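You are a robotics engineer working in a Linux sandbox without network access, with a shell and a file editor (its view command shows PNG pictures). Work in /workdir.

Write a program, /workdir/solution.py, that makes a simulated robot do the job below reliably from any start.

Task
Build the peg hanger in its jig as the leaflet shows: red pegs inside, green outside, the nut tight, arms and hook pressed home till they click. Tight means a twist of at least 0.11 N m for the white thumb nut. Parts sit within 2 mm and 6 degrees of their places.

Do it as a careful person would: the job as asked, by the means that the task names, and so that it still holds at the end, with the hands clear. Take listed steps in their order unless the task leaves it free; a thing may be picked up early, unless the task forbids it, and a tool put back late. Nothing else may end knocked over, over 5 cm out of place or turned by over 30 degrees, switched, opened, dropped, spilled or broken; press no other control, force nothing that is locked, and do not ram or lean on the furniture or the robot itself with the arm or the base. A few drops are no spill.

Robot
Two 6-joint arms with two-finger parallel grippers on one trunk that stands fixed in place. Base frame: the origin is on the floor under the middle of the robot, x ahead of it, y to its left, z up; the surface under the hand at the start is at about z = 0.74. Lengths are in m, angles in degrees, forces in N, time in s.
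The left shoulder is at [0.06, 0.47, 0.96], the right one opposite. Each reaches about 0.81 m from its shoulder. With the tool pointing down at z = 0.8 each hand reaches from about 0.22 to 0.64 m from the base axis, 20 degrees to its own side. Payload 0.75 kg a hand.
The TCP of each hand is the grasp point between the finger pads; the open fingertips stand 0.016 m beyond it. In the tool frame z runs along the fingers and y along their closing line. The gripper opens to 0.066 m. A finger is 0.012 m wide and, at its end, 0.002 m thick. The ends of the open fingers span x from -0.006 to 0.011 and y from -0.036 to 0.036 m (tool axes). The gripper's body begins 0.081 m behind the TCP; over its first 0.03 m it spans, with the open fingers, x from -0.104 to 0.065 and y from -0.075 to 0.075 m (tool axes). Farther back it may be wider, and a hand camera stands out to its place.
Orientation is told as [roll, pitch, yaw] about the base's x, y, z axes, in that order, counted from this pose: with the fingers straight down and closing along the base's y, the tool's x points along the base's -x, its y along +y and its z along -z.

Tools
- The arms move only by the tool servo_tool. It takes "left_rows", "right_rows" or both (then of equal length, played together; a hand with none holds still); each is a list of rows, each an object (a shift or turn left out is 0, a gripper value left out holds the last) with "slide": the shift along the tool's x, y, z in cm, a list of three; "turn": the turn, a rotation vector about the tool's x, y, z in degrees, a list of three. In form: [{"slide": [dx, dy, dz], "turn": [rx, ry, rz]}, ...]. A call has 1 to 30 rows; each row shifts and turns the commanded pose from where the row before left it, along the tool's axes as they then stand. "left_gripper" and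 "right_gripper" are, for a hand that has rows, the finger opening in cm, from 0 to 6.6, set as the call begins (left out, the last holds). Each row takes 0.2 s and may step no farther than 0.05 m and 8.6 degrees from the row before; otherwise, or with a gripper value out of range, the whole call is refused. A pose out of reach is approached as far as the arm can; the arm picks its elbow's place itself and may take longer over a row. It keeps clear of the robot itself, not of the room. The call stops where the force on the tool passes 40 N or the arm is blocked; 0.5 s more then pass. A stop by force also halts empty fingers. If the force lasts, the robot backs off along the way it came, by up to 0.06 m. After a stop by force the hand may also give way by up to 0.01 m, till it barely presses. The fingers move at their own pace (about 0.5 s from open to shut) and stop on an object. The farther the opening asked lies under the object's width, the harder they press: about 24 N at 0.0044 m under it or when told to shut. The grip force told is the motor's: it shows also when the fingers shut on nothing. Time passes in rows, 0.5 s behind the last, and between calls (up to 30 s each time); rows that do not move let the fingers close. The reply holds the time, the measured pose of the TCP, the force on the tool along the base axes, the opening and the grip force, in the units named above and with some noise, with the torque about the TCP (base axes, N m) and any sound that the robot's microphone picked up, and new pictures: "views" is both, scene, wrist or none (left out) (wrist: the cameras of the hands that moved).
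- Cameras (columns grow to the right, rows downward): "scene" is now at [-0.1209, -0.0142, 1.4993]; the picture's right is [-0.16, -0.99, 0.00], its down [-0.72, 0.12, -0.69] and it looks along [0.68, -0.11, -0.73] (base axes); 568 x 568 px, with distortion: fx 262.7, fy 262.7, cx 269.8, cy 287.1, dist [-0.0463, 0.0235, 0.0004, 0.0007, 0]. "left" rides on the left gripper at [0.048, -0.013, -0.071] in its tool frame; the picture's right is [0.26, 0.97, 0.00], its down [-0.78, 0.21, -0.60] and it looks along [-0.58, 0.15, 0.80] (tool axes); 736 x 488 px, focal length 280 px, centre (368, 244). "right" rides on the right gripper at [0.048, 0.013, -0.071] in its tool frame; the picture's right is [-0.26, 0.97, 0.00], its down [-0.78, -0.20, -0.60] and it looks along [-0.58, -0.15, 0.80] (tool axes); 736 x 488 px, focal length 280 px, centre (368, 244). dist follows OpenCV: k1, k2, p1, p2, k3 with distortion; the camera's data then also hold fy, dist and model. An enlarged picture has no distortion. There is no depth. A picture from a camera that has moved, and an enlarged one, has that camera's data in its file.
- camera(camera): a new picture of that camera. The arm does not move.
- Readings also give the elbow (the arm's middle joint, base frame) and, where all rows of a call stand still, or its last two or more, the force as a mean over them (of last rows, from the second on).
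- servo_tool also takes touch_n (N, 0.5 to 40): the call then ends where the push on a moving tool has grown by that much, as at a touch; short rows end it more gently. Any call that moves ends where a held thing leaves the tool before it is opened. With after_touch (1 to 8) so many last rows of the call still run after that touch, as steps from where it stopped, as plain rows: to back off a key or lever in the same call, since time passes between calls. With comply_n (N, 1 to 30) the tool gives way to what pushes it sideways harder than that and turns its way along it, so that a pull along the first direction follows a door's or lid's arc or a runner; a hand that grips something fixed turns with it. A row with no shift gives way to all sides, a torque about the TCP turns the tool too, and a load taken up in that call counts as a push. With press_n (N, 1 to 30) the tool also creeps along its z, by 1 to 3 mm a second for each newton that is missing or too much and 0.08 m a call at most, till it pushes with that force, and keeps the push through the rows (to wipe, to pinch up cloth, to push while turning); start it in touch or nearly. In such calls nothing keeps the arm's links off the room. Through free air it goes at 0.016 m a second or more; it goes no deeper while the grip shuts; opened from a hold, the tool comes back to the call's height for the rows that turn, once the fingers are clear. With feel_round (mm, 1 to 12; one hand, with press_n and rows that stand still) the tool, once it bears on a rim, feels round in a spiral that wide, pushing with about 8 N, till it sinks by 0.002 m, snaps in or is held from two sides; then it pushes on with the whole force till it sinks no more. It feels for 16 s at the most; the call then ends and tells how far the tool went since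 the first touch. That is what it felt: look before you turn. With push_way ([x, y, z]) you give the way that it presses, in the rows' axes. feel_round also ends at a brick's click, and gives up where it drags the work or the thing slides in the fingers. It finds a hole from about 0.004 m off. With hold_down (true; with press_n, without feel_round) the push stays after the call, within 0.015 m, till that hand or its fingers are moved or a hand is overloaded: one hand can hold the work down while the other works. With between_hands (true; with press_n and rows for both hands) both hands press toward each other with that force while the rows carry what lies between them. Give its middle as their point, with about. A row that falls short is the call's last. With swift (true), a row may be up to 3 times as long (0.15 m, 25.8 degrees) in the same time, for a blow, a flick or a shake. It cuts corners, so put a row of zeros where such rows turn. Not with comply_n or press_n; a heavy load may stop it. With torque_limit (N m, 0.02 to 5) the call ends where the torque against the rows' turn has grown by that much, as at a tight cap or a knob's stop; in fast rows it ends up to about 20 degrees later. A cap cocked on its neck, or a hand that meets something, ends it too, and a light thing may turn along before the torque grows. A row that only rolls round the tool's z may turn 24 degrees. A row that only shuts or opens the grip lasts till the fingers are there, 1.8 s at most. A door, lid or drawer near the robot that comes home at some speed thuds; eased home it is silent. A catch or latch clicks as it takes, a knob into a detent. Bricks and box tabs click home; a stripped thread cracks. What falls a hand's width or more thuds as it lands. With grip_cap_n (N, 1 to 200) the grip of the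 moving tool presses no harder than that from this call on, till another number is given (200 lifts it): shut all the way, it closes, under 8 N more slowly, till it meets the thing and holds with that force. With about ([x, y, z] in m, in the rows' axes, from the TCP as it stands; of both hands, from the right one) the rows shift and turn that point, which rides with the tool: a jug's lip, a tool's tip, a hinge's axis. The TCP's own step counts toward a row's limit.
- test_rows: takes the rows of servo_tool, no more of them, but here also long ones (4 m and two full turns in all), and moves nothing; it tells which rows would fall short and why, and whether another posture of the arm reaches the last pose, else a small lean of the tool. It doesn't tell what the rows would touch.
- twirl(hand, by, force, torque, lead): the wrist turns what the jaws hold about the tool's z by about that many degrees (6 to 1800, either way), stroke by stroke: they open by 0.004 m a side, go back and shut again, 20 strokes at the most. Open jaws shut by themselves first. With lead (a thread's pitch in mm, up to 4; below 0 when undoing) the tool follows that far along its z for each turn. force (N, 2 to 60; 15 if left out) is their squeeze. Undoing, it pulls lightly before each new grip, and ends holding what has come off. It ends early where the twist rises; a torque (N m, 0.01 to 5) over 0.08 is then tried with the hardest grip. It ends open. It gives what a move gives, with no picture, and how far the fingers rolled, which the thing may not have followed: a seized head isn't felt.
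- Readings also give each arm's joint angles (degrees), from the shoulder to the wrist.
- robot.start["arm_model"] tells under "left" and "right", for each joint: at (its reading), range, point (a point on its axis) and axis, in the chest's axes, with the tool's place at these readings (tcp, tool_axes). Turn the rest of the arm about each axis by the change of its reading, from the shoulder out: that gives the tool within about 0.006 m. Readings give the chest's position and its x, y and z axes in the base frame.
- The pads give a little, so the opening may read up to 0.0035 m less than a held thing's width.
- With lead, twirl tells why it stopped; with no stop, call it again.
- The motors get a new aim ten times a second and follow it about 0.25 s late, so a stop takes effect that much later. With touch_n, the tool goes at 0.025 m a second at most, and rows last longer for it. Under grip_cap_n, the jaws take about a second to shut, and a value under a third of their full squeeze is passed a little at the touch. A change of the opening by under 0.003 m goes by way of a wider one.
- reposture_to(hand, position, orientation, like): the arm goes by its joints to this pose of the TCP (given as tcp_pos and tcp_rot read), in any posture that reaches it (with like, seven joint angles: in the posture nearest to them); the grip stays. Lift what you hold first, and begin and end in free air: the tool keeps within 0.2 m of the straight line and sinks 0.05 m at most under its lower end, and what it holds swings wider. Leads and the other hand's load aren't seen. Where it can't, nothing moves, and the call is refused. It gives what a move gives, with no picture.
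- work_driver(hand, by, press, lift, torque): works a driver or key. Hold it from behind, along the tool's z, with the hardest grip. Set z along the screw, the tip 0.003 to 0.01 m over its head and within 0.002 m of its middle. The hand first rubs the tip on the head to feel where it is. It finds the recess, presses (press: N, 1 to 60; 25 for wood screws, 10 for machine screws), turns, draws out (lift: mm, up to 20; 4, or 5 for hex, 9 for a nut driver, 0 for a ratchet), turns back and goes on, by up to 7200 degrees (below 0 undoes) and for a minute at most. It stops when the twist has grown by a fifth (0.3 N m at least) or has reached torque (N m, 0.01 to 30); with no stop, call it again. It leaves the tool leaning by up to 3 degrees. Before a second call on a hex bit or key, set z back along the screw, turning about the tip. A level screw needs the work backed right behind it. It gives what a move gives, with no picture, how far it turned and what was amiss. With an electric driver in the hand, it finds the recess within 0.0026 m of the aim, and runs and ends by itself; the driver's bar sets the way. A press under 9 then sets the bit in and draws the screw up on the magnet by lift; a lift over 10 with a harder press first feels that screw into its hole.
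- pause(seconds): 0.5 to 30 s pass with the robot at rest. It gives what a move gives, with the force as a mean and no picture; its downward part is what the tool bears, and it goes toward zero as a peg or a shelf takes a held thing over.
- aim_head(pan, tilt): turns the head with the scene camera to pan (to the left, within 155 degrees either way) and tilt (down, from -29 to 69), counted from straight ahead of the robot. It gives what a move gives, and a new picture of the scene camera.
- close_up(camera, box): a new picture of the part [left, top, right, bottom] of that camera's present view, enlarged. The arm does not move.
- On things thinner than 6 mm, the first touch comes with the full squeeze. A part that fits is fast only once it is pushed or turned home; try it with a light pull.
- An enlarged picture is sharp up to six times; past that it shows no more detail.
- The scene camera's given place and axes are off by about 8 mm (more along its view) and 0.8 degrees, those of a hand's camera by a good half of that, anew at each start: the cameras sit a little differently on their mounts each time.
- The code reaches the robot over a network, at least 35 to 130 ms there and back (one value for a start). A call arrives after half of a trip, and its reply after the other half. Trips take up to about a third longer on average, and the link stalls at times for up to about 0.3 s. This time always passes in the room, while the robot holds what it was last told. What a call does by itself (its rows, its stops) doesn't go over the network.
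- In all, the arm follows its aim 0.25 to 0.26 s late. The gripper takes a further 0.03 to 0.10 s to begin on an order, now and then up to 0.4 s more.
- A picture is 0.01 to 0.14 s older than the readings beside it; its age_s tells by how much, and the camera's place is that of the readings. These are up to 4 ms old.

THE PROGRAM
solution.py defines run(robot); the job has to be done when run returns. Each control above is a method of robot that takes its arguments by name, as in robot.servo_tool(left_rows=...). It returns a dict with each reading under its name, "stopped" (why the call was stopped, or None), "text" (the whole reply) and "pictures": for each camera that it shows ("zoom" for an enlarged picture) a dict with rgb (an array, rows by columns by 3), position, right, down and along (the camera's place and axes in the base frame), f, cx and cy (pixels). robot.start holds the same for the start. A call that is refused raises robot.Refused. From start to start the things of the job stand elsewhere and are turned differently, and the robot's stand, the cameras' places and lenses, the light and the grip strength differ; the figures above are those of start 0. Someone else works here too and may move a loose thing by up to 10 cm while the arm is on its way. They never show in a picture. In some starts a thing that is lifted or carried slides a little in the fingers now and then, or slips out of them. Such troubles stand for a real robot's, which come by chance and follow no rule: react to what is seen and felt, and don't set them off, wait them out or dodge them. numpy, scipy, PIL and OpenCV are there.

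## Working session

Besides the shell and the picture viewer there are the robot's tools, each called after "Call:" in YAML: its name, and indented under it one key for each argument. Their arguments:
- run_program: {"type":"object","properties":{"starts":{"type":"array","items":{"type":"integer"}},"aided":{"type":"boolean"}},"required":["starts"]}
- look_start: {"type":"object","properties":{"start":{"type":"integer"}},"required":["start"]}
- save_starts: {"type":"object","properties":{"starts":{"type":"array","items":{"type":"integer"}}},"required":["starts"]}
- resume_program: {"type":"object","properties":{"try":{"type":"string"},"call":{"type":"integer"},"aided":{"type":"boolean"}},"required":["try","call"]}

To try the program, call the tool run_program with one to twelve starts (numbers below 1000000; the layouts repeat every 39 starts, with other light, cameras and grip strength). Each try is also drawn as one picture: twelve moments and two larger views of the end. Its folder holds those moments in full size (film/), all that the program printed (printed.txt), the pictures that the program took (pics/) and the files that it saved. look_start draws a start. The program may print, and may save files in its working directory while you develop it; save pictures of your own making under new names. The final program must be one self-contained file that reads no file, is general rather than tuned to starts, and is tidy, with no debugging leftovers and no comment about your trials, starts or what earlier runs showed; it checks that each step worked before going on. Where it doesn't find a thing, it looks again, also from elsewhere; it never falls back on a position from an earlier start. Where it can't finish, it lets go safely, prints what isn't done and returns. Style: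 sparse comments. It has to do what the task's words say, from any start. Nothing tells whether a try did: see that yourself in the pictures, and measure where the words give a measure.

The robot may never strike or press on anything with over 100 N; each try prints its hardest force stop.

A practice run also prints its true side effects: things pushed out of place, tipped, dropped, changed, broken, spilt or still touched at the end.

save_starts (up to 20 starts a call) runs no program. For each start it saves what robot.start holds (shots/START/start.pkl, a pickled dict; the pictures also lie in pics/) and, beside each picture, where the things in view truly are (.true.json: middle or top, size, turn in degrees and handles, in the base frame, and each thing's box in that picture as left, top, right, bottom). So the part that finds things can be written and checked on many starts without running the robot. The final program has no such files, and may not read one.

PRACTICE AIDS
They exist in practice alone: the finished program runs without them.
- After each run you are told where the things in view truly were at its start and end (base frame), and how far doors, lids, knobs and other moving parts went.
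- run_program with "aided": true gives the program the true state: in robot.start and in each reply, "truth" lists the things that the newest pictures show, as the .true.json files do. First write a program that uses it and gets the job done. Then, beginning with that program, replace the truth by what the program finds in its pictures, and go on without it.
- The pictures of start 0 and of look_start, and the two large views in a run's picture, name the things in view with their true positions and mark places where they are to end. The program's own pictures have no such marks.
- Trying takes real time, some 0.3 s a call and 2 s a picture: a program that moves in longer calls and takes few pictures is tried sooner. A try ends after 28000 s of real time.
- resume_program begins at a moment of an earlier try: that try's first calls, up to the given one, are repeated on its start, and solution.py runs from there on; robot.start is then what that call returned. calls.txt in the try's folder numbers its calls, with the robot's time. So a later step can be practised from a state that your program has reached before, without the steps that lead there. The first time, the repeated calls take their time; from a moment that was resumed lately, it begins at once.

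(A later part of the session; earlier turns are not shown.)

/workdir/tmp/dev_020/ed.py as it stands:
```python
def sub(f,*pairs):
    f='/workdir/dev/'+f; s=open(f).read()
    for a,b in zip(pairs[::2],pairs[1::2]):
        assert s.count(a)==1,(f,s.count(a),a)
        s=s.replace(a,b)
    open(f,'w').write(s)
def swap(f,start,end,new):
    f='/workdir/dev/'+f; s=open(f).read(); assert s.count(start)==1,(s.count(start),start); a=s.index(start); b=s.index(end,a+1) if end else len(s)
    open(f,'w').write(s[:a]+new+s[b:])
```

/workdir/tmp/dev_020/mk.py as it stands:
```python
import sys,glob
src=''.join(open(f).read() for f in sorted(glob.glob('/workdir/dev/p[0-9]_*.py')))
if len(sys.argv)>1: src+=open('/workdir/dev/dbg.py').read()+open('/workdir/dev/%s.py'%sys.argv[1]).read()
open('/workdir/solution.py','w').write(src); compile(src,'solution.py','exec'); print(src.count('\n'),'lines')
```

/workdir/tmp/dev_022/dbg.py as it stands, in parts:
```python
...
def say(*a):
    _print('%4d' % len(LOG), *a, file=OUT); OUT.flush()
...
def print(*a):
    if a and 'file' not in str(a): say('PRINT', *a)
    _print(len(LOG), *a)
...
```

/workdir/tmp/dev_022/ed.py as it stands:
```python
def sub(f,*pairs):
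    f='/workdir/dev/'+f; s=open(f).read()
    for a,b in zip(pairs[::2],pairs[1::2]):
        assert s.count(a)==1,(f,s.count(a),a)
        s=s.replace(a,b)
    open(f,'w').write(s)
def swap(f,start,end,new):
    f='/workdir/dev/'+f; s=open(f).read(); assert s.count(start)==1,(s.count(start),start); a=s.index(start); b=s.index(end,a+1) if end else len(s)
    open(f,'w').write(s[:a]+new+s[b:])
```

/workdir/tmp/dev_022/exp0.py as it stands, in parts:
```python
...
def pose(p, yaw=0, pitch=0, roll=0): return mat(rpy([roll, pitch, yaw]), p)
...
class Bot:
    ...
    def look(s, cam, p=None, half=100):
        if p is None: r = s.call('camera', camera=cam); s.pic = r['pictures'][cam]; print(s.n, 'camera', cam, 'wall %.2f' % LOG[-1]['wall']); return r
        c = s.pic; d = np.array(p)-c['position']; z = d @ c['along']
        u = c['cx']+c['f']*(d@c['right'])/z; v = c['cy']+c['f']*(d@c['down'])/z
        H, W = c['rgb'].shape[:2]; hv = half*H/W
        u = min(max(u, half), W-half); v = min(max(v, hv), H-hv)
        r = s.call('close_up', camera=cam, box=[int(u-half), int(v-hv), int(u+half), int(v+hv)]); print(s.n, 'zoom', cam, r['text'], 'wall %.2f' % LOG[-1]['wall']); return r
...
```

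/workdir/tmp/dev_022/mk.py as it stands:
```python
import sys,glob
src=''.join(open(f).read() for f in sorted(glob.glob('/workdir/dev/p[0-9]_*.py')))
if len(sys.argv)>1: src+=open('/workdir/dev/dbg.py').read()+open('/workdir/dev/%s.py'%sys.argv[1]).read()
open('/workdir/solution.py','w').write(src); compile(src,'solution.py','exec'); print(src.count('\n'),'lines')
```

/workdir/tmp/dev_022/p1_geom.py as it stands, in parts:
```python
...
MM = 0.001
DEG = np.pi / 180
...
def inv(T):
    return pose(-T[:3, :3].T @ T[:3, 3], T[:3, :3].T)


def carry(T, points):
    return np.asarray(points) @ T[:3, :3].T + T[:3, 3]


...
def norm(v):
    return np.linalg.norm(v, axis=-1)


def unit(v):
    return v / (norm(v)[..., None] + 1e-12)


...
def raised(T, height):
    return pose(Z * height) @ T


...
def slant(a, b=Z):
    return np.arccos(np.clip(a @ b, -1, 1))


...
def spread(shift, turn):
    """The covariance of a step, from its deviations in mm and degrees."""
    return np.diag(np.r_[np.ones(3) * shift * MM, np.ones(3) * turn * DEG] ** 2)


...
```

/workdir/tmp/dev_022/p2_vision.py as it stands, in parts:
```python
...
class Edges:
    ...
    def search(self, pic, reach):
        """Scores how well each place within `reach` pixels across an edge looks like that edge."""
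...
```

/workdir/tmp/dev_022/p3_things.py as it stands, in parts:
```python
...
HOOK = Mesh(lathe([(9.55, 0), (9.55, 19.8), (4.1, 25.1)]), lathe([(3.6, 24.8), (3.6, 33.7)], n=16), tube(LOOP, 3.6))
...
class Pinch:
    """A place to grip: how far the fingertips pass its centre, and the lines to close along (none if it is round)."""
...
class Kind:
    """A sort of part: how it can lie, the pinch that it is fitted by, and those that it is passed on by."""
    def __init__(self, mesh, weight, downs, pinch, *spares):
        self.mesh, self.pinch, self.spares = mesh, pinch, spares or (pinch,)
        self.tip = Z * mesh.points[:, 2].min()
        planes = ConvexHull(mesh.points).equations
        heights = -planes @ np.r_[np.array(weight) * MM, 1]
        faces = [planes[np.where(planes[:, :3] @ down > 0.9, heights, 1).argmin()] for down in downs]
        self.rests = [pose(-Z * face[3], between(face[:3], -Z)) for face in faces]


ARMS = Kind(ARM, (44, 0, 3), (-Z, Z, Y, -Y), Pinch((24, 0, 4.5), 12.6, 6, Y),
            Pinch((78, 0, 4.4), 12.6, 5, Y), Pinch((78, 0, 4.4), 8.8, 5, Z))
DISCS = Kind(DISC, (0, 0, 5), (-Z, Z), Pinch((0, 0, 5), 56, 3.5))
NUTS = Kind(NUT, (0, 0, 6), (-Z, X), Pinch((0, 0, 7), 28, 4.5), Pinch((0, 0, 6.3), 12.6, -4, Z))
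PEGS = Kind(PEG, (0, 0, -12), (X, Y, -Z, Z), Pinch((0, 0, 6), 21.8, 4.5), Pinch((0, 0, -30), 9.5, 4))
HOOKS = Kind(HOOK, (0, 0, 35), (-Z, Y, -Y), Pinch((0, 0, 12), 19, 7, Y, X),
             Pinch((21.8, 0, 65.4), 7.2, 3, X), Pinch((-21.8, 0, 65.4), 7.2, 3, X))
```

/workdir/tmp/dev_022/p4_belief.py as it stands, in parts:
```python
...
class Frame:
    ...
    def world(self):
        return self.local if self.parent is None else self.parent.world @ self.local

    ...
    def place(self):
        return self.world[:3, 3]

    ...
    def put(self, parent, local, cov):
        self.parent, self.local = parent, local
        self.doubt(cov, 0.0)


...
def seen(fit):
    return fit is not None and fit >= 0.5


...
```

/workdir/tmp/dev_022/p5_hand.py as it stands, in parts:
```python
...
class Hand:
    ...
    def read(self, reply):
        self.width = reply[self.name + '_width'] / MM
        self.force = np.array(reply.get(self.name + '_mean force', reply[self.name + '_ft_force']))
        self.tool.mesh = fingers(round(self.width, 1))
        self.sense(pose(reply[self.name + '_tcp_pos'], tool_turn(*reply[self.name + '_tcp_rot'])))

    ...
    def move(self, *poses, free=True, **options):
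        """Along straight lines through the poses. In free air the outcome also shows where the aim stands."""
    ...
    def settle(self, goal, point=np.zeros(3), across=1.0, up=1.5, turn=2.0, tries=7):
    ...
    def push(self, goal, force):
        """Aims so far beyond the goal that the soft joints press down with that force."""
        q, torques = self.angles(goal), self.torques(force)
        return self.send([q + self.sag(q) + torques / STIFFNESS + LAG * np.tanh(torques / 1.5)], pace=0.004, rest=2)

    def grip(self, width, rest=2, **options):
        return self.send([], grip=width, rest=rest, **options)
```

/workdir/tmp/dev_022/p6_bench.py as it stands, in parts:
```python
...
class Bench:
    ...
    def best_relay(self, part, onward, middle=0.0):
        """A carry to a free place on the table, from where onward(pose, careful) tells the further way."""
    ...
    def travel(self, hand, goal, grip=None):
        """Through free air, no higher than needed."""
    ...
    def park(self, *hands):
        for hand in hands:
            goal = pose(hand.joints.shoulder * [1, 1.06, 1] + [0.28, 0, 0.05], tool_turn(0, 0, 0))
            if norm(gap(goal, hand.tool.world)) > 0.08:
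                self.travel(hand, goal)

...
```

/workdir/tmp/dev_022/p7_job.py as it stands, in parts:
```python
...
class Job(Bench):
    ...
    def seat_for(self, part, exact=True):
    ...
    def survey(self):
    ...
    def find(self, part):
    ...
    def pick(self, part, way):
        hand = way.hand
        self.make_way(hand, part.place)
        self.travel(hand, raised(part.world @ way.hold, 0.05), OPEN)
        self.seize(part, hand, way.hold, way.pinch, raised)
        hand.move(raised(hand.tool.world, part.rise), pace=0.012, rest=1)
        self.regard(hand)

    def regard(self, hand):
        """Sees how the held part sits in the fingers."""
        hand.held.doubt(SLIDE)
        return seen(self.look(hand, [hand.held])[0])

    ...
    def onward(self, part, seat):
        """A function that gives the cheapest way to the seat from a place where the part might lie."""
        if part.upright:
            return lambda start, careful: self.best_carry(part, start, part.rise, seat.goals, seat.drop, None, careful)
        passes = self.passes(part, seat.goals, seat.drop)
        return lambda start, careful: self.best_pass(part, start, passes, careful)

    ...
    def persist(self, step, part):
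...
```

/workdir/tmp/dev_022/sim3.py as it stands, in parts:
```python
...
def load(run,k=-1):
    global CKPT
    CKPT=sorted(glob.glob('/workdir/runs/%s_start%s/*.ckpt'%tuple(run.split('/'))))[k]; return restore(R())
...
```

View /workdir/tmp/a.png

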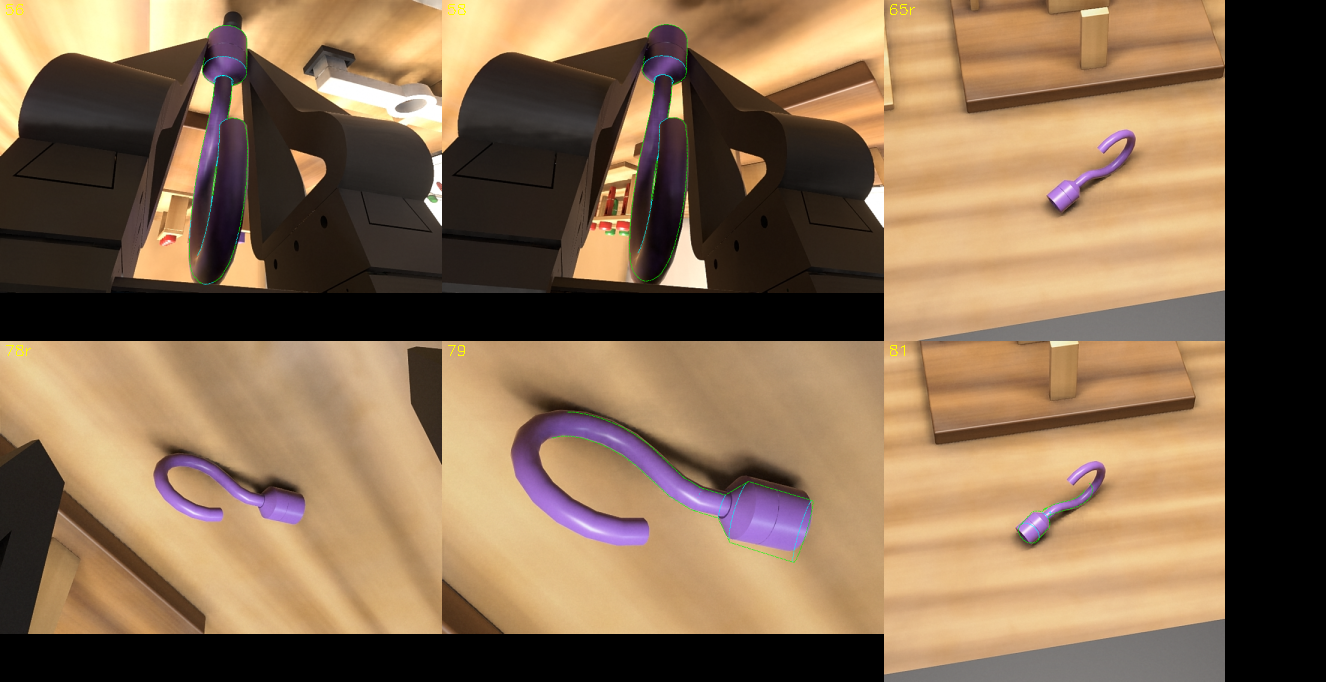

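```bash
cd /workdir; for d in runs/022_start* runs/020_start*; do echo -n "${d#runs/} "; awk '/>> LAY left/&&!n{n=1} n==1&&/see left hook/{printf "fit %s ",$5} n==1&&/left move/{l=$0} n==1&&/left grip/{sub(/.*at /,"",l); sub(/ w .*/,"",l); printf "%s ", l; n=2} n==2&&/see scene hook/{sub(/.*hook /,""); sub(/TRIED.*/,""); print "=>",$0; exit}' $d/trace.txt; done; for d in runs/022_start4* ; do awk '/>> FIT hook/{n=1} n&&/>> ENTER/{n=2} n==2&&/see .* hook/{print; if(++k==2)exit}' $d/trace.txt | cut -c1-100; done
```

```text
022_start18 fit 0.85 [333.5 -90.  761. ] err [2.7 1.1 0.2] mm [ 0.2 -0.3  0.3] deg => 1.0 [ 1.1  1.5 -1.3] mm [-0.1 -0.2 -0.2] deg 
022_start39 fit 0.83 [331.4 -91.6 763.2] err [ 1.2 -1.7  3.6] mm [-0.3 -0.2  0.1] deg => 1.0 [-0.3 -0.6  0.6] mm [-0.2  0.1  0.1] deg 
022_start42 fit 0.93 [333.5 -88.9 760.9] err [3.2 1.4 0.3] mm [0.1 0.  0.4] deg => 1.0 [ 1.9  0.1 -0.2] mm [-0.1 -0.  -0. ] deg 
022_start45 fit 0.91 [333.8 -91.7 765.4] err [ 3.1 -1.   4.6] mm [-0.6 -0.1 -0. ] deg => 0.99 [-0.3  0.9 -1.3] mm [-0.1  0.5  0.3] deg 
022_start47 fit 0.87 [331.7 -89.8 762.8] err [1.6 0.  2.7] mm [-0.3 -0.1  0.1] deg => 1.0 [ 0.6  0.2 -0.3] mm [-0.1  0.2  0.1] deg 
022_start48 fit 0.79 [332.7 -88.4 760.9] err [2.9 1.4 1.4] mm [ 0.1 -0.1  0.2] deg => 1.0 [-0.4 -0.3  0.1] mm [-0.1 -0.1 -0.2] deg 
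022_start49 fit 0.87 [331.8 -88.5 762.4] err [2.1 0.6 2.4] mm [0.  0.2 0.2] deg => 1.0 [ 2.  -3.4  2.2] mm [-0.1  0.   0. ] deg 
022_start51 fit 0.91 [331.8 -90.3 764.1] err [ 1.5 -0.2  2.2] mm [-0.4 -0.2  0.1] deg => 1.0 [ 0.4  1.7 -1.4] mm [-0.2 -0.   0. ] deg 
022_start52 fit 0.86 [331.5 -91.2 763.5] err [ 0.9 -0.7  4.2] mm [-0.  0.  0.] deg => 1.0 [-0.7 -2.1  1.5] mm [-0.2  0.1  0.2] deg 
022_start53 fit 0.84 [330.7 -90.6 761.9] err [ 0.9 -1.1  1.8] mm [-0.4  0.   0.1] deg => 1.0 [ 2.2 -1.2  0.8] mm [-0.2 -0.1 -0.1] deg 
022_start57 fit 0.75 [331.6 -89.7 764.6] err [2.1 0.  3.5] mm [-0.5 -0.1  0.3] deg => 0.09 [0. 0. 0.] mm [0. 0. 0.] deg 
022_start58 fit 0.94 [334.4 -90.8 762.3] err [ 4.  -0.5  3.2] mm [-0.5 -0.   0.6] deg => 0.99 [-0.6 -1.2  1.1] mm [-0.1 -0.1 -0.1] deg 
020_start10 fit 0.78 [331.5 -88.6 762. ] err [1.8 0.9 1.7] mm [ 0.1 -0.2  0. ] deg => 0.99 [-0.7  2.1 -1.7] mm [-0.1 -0.1 -0.1] deg 
020_start16 fit 0.86 [330.1 -90.  764.5] err [-0.4  0.5  3. ] mm [-0.2  0.1 -0. ] deg => 1.0 [-0.3  0.4 -0.5] mm [-0.2  0.1  0.1] deg 
020_start17 fit 0.71 [334.  -90.7 764.6] err [ 3.5 -0.2  4. ] mm [-0.4 -0.2  0.3] deg => 0.99 [ 0.3  1.7 -1.5] mm [-0.1  0.1  0.1] deg 
020_start18 fit 0.84 [330.4 -89.2 760.1] err [ 0.2  0.9 -0.5] mm [ 0.5  0.1 -0. ] deg => 1.0 [ 2.3  0.8 -0.7] mm [-0.1  0.2  0.2] deg 
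020_start19 fit 0.89 [330.6 -91.2 764.5] err [ 0.7 -1.8  4.4] mm [-0.5 -0.1  0.1] deg => 1.0 [-0.8  0.2 -0.4] mm [-0.2  0.3  0.4] deg 
020_start40 fit 0.89 [330.9 -89.3 760.1] err [1.  0.5 0.8] mm [ 0.1 -0.1  0. ] deg => 1.0 [-0.3  0.1 -0.1] mm [-0.1  0.2  0.3] deg 
020_start41 fit 0.76 [331.9 -91.5 765. ] err [ 1.7 -1.1  4.7] mm [-0.1 -0.2  0.1] deg => 1.0 [-0.8 -2.1  1.4] mm [-0.2 -0.  -0. ] deg 
020_start43 fit 0.89 [331.4 -91.6 760.7] err [ 1.1 -1.7  1.3] mm [-0.7 -0.2 -0. ] deg => 0.99 [-0.3 -0.1 -0.1] mm [-0.1  0.5  0.3] deg 
020_start44 fit 0.85 [329.3 -90.7 760.3] err [-0.3 -1.6  1.4] mm [-0.4  0.   0.1] deg => 0.99 [ 1.  -1.9  2.1] mm [-0.2  0.   0. ] deg 
020_start46 fit 0.79 [329.4 -89.9 762. ] err [-0.2 -0.9  3. ] mm [-0.2  0.2  0.2] deg => 1.0 [-0.3 -0.1 -0.1] mm [-0.2  0.  -0. ] deg 
020_start50 fit 0.94 [330.3 -89.4 762.4] err [0.  1.  0.7] mm [0.1 0.2 0.2] deg => 1.0 [-1.2  0.  -0. ] mm [-0.1  0.  -0. ] deg 
020_start54 fit 0.91 [333.9 -91.4 763.1] err [ 3.3 -0.6  2.3] mm [-0.3 -0.4  0.1] deg => 1.0 [ 1.7 -0.2 -0.1] mm [-0.2 -0.  -0. ] deg 
 808    see right hook 0.95 [-0.1 -0.   0. ] mm [ 0.1  0.1 -0.2] deg 
 809    see left hook 0.96 [ 0.2  0.  -0.2] mm [-0.   0.3 -0.2] deg 
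 796    see right hook 0.86 [-0.   0.   0.1] mm [ 0.1 -0.1  0. ] deg 
 797    see left hook 0.91 [-0.1  0.6 -0.5] mm [-0.2  0.  -0.5] deg 
 816    see right hook 0.89 [ 0.1 -0.1  0.3] mm [-0.2 -0.4  0.6] deg 
 817    see left hook 0.9 [-0.1  0.5 -0.3] mm [0.  0.5 0.1] deg 
 810    see right hook 0.91 [ 0.  -0.1  0.1] mm [ 0.3 -0.3  0.4] deg 
 811    see left hook 0.97 [-0.1  0.4 -0.5] mm [ 0.1  0.5 -0. ] deg 
 782    see right hook 0.99 [-0.1 -0.1 -0.2] mm [ 1.1 -0.  -0.1] deg 
 783    see left hook 0.94 [-0.4  0.2 -0.3] mm [-0.1  0.5  0.4] deg 
```

```bash
cd /workdir/dev; python3 view.py 022/57 2 0.9 56 58; ls ../runs/022_start57/film | head -20
```

```text
00_0s.png
01_45s.png
02_92s.png
03_156s.png
04_227s.png
05_372s.png
06_518s.png
07_768s.png
08_902s.png
09_1123s.png
10_1312s.png
11_1559s.png
```

View /workdir/tmp/a.png

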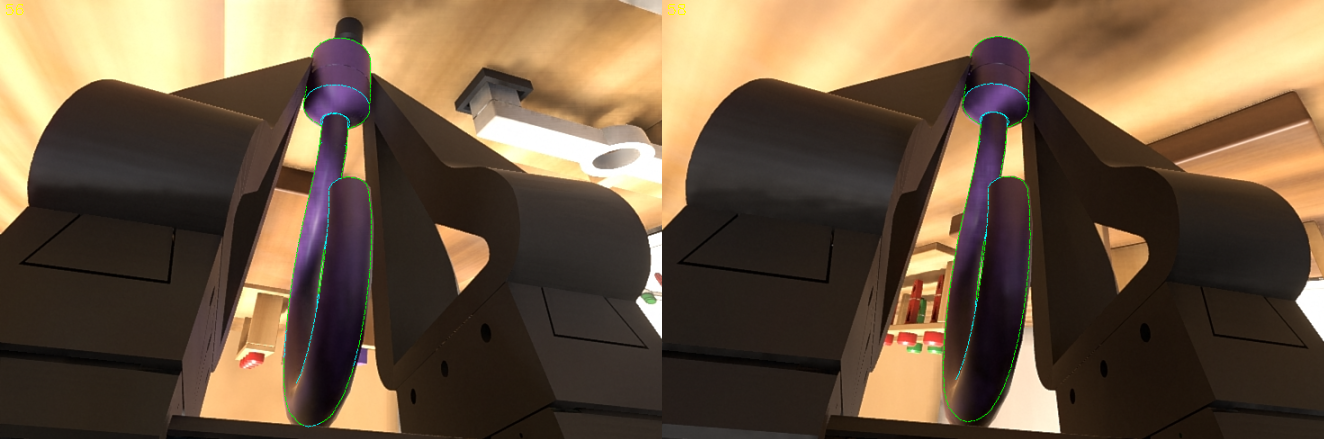

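```bash
cd /workdir; cat > dev/an13.py <<'E'
import glob,re,sys,numpy as np
for run in sys.argv[1:]:
  for d in sorted(glob.glob('runs/%s_start*'%run)):
    out=[]; held=None; stage=''
    for l in open(d+'/trace.txt'):
        g=re.search(r'>> (\w+) ?(.*)',l)
        if g: stage=g.group(1)
        g=re.search(r'(\d+) +see (left|right) ([a-z ]+) ([\d.]+) \[(.*?)\] mm \[(.*?)\] deg',l)
        if g and stage in('SEIZE','LAY','ENTER','CLICK','LOWER'):
            a,b=np.array(g.group(5).split(),float),np.array(g.group(6).split(),float)
            if np.linalg.norm(b)>4.5 or (np.linalg.norm(a)>3.5 and stage!='SEIZE'): out.append('%s %s %s %.1fmm %.0fdeg'%(g.group(1),stage,g.group(3),np.linalg.norm(a),np.linalg.norm(b)))
    print(d[5:],'; '.join(out)[:400])
E
python3 dev/an13.py 022 020
```

```text
022_start18 614 LOWER red peg 0.4mm 5deg; 700 SEIZE green peg 0.5mm 6deg; 703 ENTER green peg 1.0mm 24deg
022_start39 
022_start42 
022_start45 505 SEIZE red peg 0.7mm 5deg; 509 ENTER red peg 1.6mm 7deg
022_start47 568 SEIZE red peg 0.1mm 5deg; 572 ENTER red peg 0.9mm 8deg
022_start48 224 ENTER arm 4.0mm 7deg; 233 ENTER hub 1.6mm 5deg
022_start49 503 SEIZE red peg 0.4mm 5deg; 507 ENTER red peg 1.2mm 5deg
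022_start51 540 SEIZE red peg 2.2mm 5deg; 544 ENTER red peg 1.4mm 6deg
022_start52 640 ENTER red peg 0.4mm 6deg
022_start53 
022_start57 227 ENTER arm 4.6mm 1deg; 380 SEIZE thumb nut 2.9mm 5deg; 397 ENTER hub 4.0mm 1deg; 607 SEIZE red peg 0.8mm 6deg
022_start58 547 SEIZE red peg 0.3mm 6deg; 622 SEIZE red peg 0.3mm 11deg; 626 ENTER red peg 1.4mm 13deg
020_start10 532 LOWER red peg 0.7mm 5deg
020_start16 618 SEIZE red peg 0.2mm 6deg; 666 ENTER red peg 0.9mm 9deg; 667 ENTER red peg 0.6mm 10deg
020_start17 536 ENTER red peg 0.7mm 5deg
020_start18 205 ENTER arm 0.7mm 6deg; 553 SEIZE red peg 2.5mm 9deg; 563 ENTER red peg 2.2mm 11deg; 583 ENTER arm 1.3mm 6deg; 587 ENTER arm 4.0mm 2deg; 596 LOWER arm 2.4mm 11deg; 613 ENTER arm 3.5mm 3deg; 634 SEIZE red peg 2.6mm 9deg; 646 ENTER red peg 1.0mm 8deg; 848 ENTER red peg 7.0mm 9deg; 849 ENTER red peg 4.7mm 12deg
020_start19 616 ENTER red peg 0.2mm 24deg
020_start40 270 ENTER hub 3.9mm 2deg; 387 ENTER hub 5.3mm 2deg; 387 ENTER cover disc 5.5mm 1deg
020_start41 534 ENTER red peg 1.3mm 5deg; 725 LOWER green peg 0.5mm 6deg
020_start43 
020_start44 219 ENTER arm 8.3mm 2deg; 221 ENTER arm 7.5mm 1deg; 524 ENTER red peg 1.7mm 5deg; 624 ENTER red peg 0.8mm 5deg; 805 ENTER thumb nut 0.7mm 5deg
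020_start46 
020_start50 104 ENTER hub 4.5mm 0deg; 280 ENTER arm 0.3mm 5deg; 543 ENTER red peg 1.2mm 5deg; 760 SEIZE green peg 0.9mm 6deg
020_start54 548 ENTER red peg 0.7mm 5deg; 612 LOWER red peg 0.6mm 5deg
```

```bash
cd /workdir/dev; python3 - <<'E'
exec(open('ed.py').read())
sub('p3_things.py','''HOOKS = Kind(HOOK, (0, 0, 35), (-Z, Y, -Y), Pinch((0, 0, 12), 19, 7, Y, X),
             Pinch((21.8, 0, 65.4), 7.2, 3, X), Pinch((-21.8, 0, 65.4), 7.2, 3, X))''','''HOOKS = Kind(HOOK, (0, 0, 35), (-Z, Y, -Y, X, -X), Pinch((0, 0, 12), 19, 7, Y, X),
             Pinch((21.8, 0, 65.4), 7.2, 3, X, Y), Pinch((-21.8, 0, 65.4), 7.2, 3, X, Y))''')
E
cat > /tmp/t.py <<'E'
for f in ('p1_geom','p2_vision','p3_things'): exec(open('/workdir/dev/%s.py'%f).read())
np.set_printoptions(precision=2,suppress=True)
for r in HOOKS.rests: print(r[2], carry(r,HOOK.middle)*1000, carry(r,HOOK.points)[:,2].max()*1000)
E
python3 /tmp/t.py; cat spot0.py | head -40; cat sim3.py | head -50
```

```text
[ 0.  0.  1. -0.] [-0.07  0.   45.39] 90.77442388900907
[ 0.   -1.   -0.09  0.01] [-0.07 45.21  7.24] 20.675029238686
[ 0.    1.   -0.09  0.01] [ -0.07 -45.21   7.24] 20.675029238686005
[-0.94 -0.25  0.23  0.01] [42.6  11.43 19.95] 49.23911496621068
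[ 0.94 -0.25  0.24  0.01] [-42.63  11.4   19.87] 49.24135402873356
# spot0.py RUN ckpt partindex n n ...
import sys,os
os.chdir('/workdir/tmp'); exec(open('/workdir/solution.py').read()); print=_print
v=open('/workdir/dev/view.py').read(); exec(open('/workdir/dev/tools.py').read()); exec(v[v.index('def files'):v.index('if __name__')])
d=rundir(sys.argv[1]); L,SC,start,F=files(d); CKPT=d+'/'+sys.argv[2]+'.ckpt'
class R: start={}
j=restore(R()); say=print; part=eval('j.'+sys.argv[3]); j.things=[b for b in j.things if b is not part]; ims=[]
for n in map(int,sys.argv[4:]):
    name=L[n-1]['kw']['camera']; hand={'left':j.hands[0],'right':j.hands[1]}.get(name); p=load_pic(F[n],j.wood[name])
    if hand: hand.sense(p.told@inv(hand.mount))
    fit,T=j.spot(part,p,hand)
    ims.append(overlay(p,[(part.mesh,inv(j.eye(hand).world)@T,part.colour)]) if T is not None else p.raw)
save(ims,3)
import sys,pickle,os,glob
os.chdir('/workdir/tmp'); exec(open('/workdir/solution.py').read())
class R: start={}
say=_print
def load(run,k=-1):
    global CKPT
    CKPT=sorted(glob.glob('/workdir/runs/%s_start%s/*.ckpt'%tuple(run.split('/'))))[k]; return restore(R())
if __name__=='__main__':
  for run in sys.argv[1:]:
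    j=load(run); part=j.todo[0]; seat=j.seat_for(part); say(run,part.name,part.middle/MM,'up',part.world[2,:3]*10,'axis',part.world[:3,2]*10,'low',part.points[:,2].min()/MM,'table',j.table.place[2]/MM,'hook',j.hook.middle/MM)
    for pinch in dict.fromkeys((part.kind.pinch,*part.kind.spares)):
        holds=grasps(part.mesh,pinch,part.world)
        if not len(holds): continue
        for h in j.hands:
            c=h.toil(part.world@holds,0.025); ok=np.nonzero(c<np.inf)[0]
            cr=np.array([j.crowding(part.world@holds[i],pinch.width+14,j.obstacles()) for i in ok])
            say('  ',pinch.width,h.name,len(holds),'reach',len(ok),'free',(cr<np.inf).sum(),'best',np.sort(cr+c[ok])[:4])
    say('  spots',len(list(j.free_spots(part,part.rest))))
    if not part.upright: say('  passes',len(j.passes(part,seat.goals,seat.drop)))
```

```bash
cd /workdir/dev; python3 - <<'E'
exec(open('ed.py').read())
sub('p3_things.py','''HOOKS = Kind(HOOK, (0, 0, 35), (-Z, Y, -Y, X, -X), Pinch((0, 0, 12), 19, 7, Y, X),
             Pinch((21.8, 0, 65.4), 7.2, 3, X, Y), Pinch((-21.8, 0, 65.4), 7.2, 3, X, Y))''','''HOOKS = Kind(HOOK, (0, 0, 35), (-Z, Y, -Y, X, -X, *unit(np.array([X + Y, X - Y, Y - X, -X - Y]))),
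             Pinch((0, 0, 12), 19, 7, Y, X), Pinch((21.8, 0, 65.4), 7.2, 3), Pinch((-21.8, 0, 65.4), 7.2, 3))''',
'''        faces = [planes[np.where(planes[:, :3] @ down > 0.9, heights, 1).argmin()] for down in downs]
''','''        faces = [planes[(heights - 0.1 * planes[:, :3] @ down).argmin()] for down in downs]
''')
E
cat > /tmp/t.py <<'E'
for f in ('p1_geom','p2_vision','p3_things'): exec(open('/workdir/dev/%s.py'%f).read())
np.set_printoptions(precision=2,suppress=True)
for k in ARMS,DISCS,NUTS,PEGS,HOOKS:
  for r in k.rests: print(r[2,:3], (carry(r,k.mesh.middle)*1000)[2].round(1), (carry(r,k.mesh.points)[:,2].max()*1000).round(1))
  print()
E
python3 /tmp/t.py > /tmp/new.txt; sed -i 's#/workdir/dev/#/workdir/tmp/dev_022/#' /tmp/t.py; python3 /tmp/t.py > /tmp/old.txt; paste /tmp/new.txt /tmp/old.txt;  python3 mk.py e0; python3 spot0.py 022/57 c0064 hook 72 76 78
```

```text
[-0.11  0.    0.99] 5.1 22.1	[-0.11  0.    0.99] 5.1 22.1
[-0.  0. -1.] 10.4 20.8	[-0.  0. -1.] 10.4 20.8
[ 0.1 -1.  -0. ] 12.2 28.9	[ 0.1 -1.  -0. ] 12.2 28.9
[ 0.1  1.  -0. ] 12.2 28.9	[ 0.1  1.  -0. ] 12.2 28.9
	
[0. 0. 1.] 5.5 11.0	[0. 0. 1.] 5.5 11.0
[-0.  0. -1.] 5.5 11.0	[-0.  0. -1.] 5.5 11.0
	
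[0. 0. 1.] 6.3 12.6	[0. 0. 1.] 6.3 12.6
[-1.  0.  0.] 13.3 26.7	[-1.  0.  0.] 13.3 26.7
	
[-0.99  0.    0.12] 8.0 22.4	[-0.99  0.    0.12] 8.0 22.4
[ 0.   -0.99  0.11] 8.1 22.4	[ 0.   -0.99  0.11] 8.1 22.4
[0. 0. 1.] 34.9 69.9	[0. 0. 1.] 34.9 69.9
[-0.  0. -1.] 34.9 69.9	[-0.  0. -1.] 34.9 69.9
	
[0. 0. 1.] 45.4 90.8	[0. 0. 1.] 45.4 90.8
[ 0.   -1.   -0.09] 7.2 20.7	[ 0.   -1.   -0.09] 7.2 20.7
[ 0.    1.   -0.09] 7.2 20.7	[ 0.    1.   -0.09] 7.2 20.7
[-0.97  0.    0.25] 20.5 50.7	
[0.97 0.   0.25] 20.4 50.7	
[-0.55 -0.83  0.09] 13.8 31.3	
[-0.55  0.83  0.09] 13.8 31.3	
[ 0.55 -0.83  0.09] 13.7 31.3	
[0.55 0.83 0.09] 13.7 31.3	
	
1998 lines
SPOT hook None 0.98 [ 344.94 -124.46  760.1 ] up [-9.69  0.13  2.46] [0.97, 0.98, 0.76, 0.77, 0.77, 0.49, 0.49, 0.72, 0.83, 0.42, 0.34, 0.24, 0.33, 0.96, 0.32, 0.32, 0.33, 0.15, 0.42, 0.76] 1.7
SPOT hook None 0 [] 0.0
SPOT hook right 0.96 [ 340.28 -125.54  760.16] up [-9.7   0.26  2.43] [0.95, 0.78, 0.77, 0.71, 0.96, 0.65, 0.81, 0.46, 0.53, 0.5, 0.44, 0.28, 0.65, 0.48, 0.26, 0.26, 0.12, 0.83, 0.07, 0.42] 2.1
```

View /workdir/tmp/a.png

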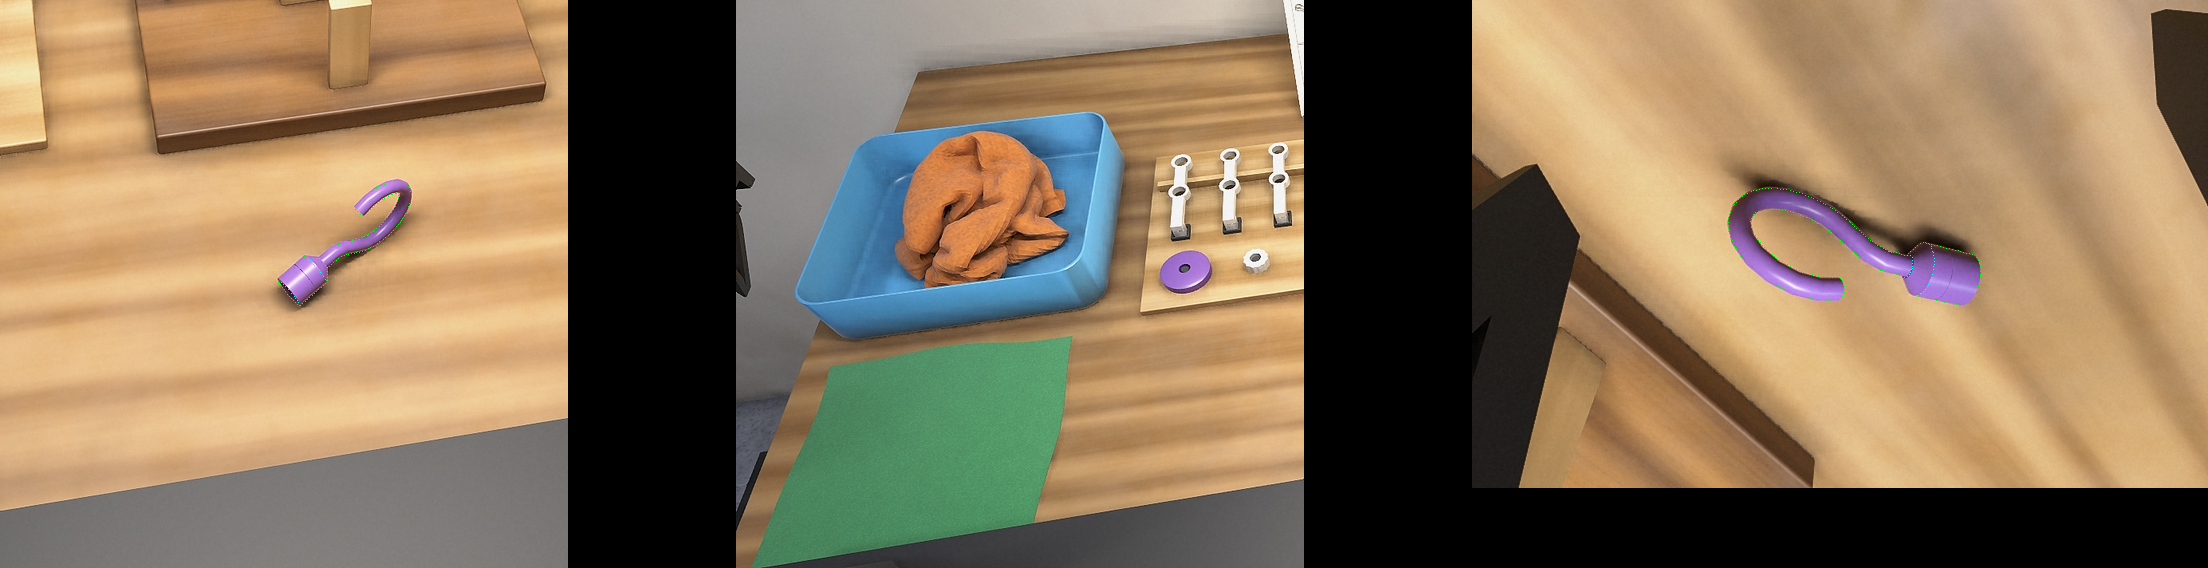

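```bash
cd /workdir/dev; python3 - <<'E'
exec(open('ed.py').read())
sub('p3_things.py','''*unit(np.array([X + Y, X - Y, Y - X, -X - Y]))),''','''*product((0.8, -0.8), (0.6, -0.6), [0])),''')
E
sed -i 's#/workdir/tmp/dev_022/#/workdir/dev/#' /tmp/t.py; python3 /tmp/t.py | tail -6
cat > e10.py <<'E'
def which(j):
    for s in range(20):
        try: st = pickle.load(open('/workdir/shots/%d/start.pkl' % s, 'rb'))
        except Exception: continue
        if norm(np.array(st['left_tcp_pos']) - j.robot.start['left_tcp_pos']) + norm(np.array(st['right_tcp_pos']) - j.robot.start['right_tcp_pos']) < 0.003: return s
def lay2(j, hand, goal, v):
    part = hand.held
    j.travel(hand, raised(goal, 0.025) @ inv(part.local)); j.regard(hand)
    tool = goal @ inv(part.local)
    hand.move(raised(tool, 0.005 + (0.005 if v == 2 else 0)), pace=0.012, rest=1)
    hand.settle(raised(tool, 0.004 + (0.005 if v == 2 else 0)), part.local[:3, 3], across=4, up=2)
    if v == 0: hand.move(raised(tool, -0.002), pace=0.004, free=False, rest=1)
    if v in (3, 5): hand.push(tool, 1.5)
    if v == 4: hand.push(tool, 5)
    if v == 5: hand.push(hand.tool.world, 0)
    gapz = (part.place[2] - goal[2, 3]) / MM; p0 = hand.tool.place
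    j.regard(hand); tilt = slant(part.world[:3, 2]) / DEG
    lying = pose(np.r_[part.place[:2], goal[2, 3]], goal[:3, :3])
    hand.held = None
    part.put(j.table, inv(j.table.world) @ lying, spread([3, 3, 0.3], [0.4, 0.4, 4])); part.rise = 0.025
    hand.grip(part.pinch.width + 10, 3); d = (hand.tool.place - p0) / MM
    f1 = j.look(hand, [part])[0]
    hand.move(raised(hand.tool.world, 0.09), pace=0.015)
    f2 = j.look(hand, [part])[0]
    say('RESULT', v, 'gap %.1f tilt %.1f' % (gapz, tilt), 'moved', d, f1, f2)
    return seen(f2)
def main(j):
    s = which(j); v = s % 6; say('START', s, 'variant', v)
    j.survey(); part = j.hook; j.find(part)
    way = j.best_relay(part, j.onward(part, j.seat_for(part)), -0.15); goal = way.goal
    for k in range(12):
        j.pick(part, way)
        if not lay2(j, way.hand, goal, v): break
        way = way._replace(hold=way.hold)
    j.park(*j.hands)
    if k < 11: print('fell in cycle', k, 'variant', v); j.todo = [part]; j.persist(j.fit, part); print('fitted')
E
python3 mk.py e10
```

```text
[0.97 0.   0.25] 20.4 50.7
[-0.7  -0.7   0.15] 16.2 38.3
[-0.7   0.7   0.15] 16.2 38.3
[ 0.7  -0.7   0.15] 16.1 38.3
[0.7  0.7  0.15] 16.1 38.3

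2032 lines
```

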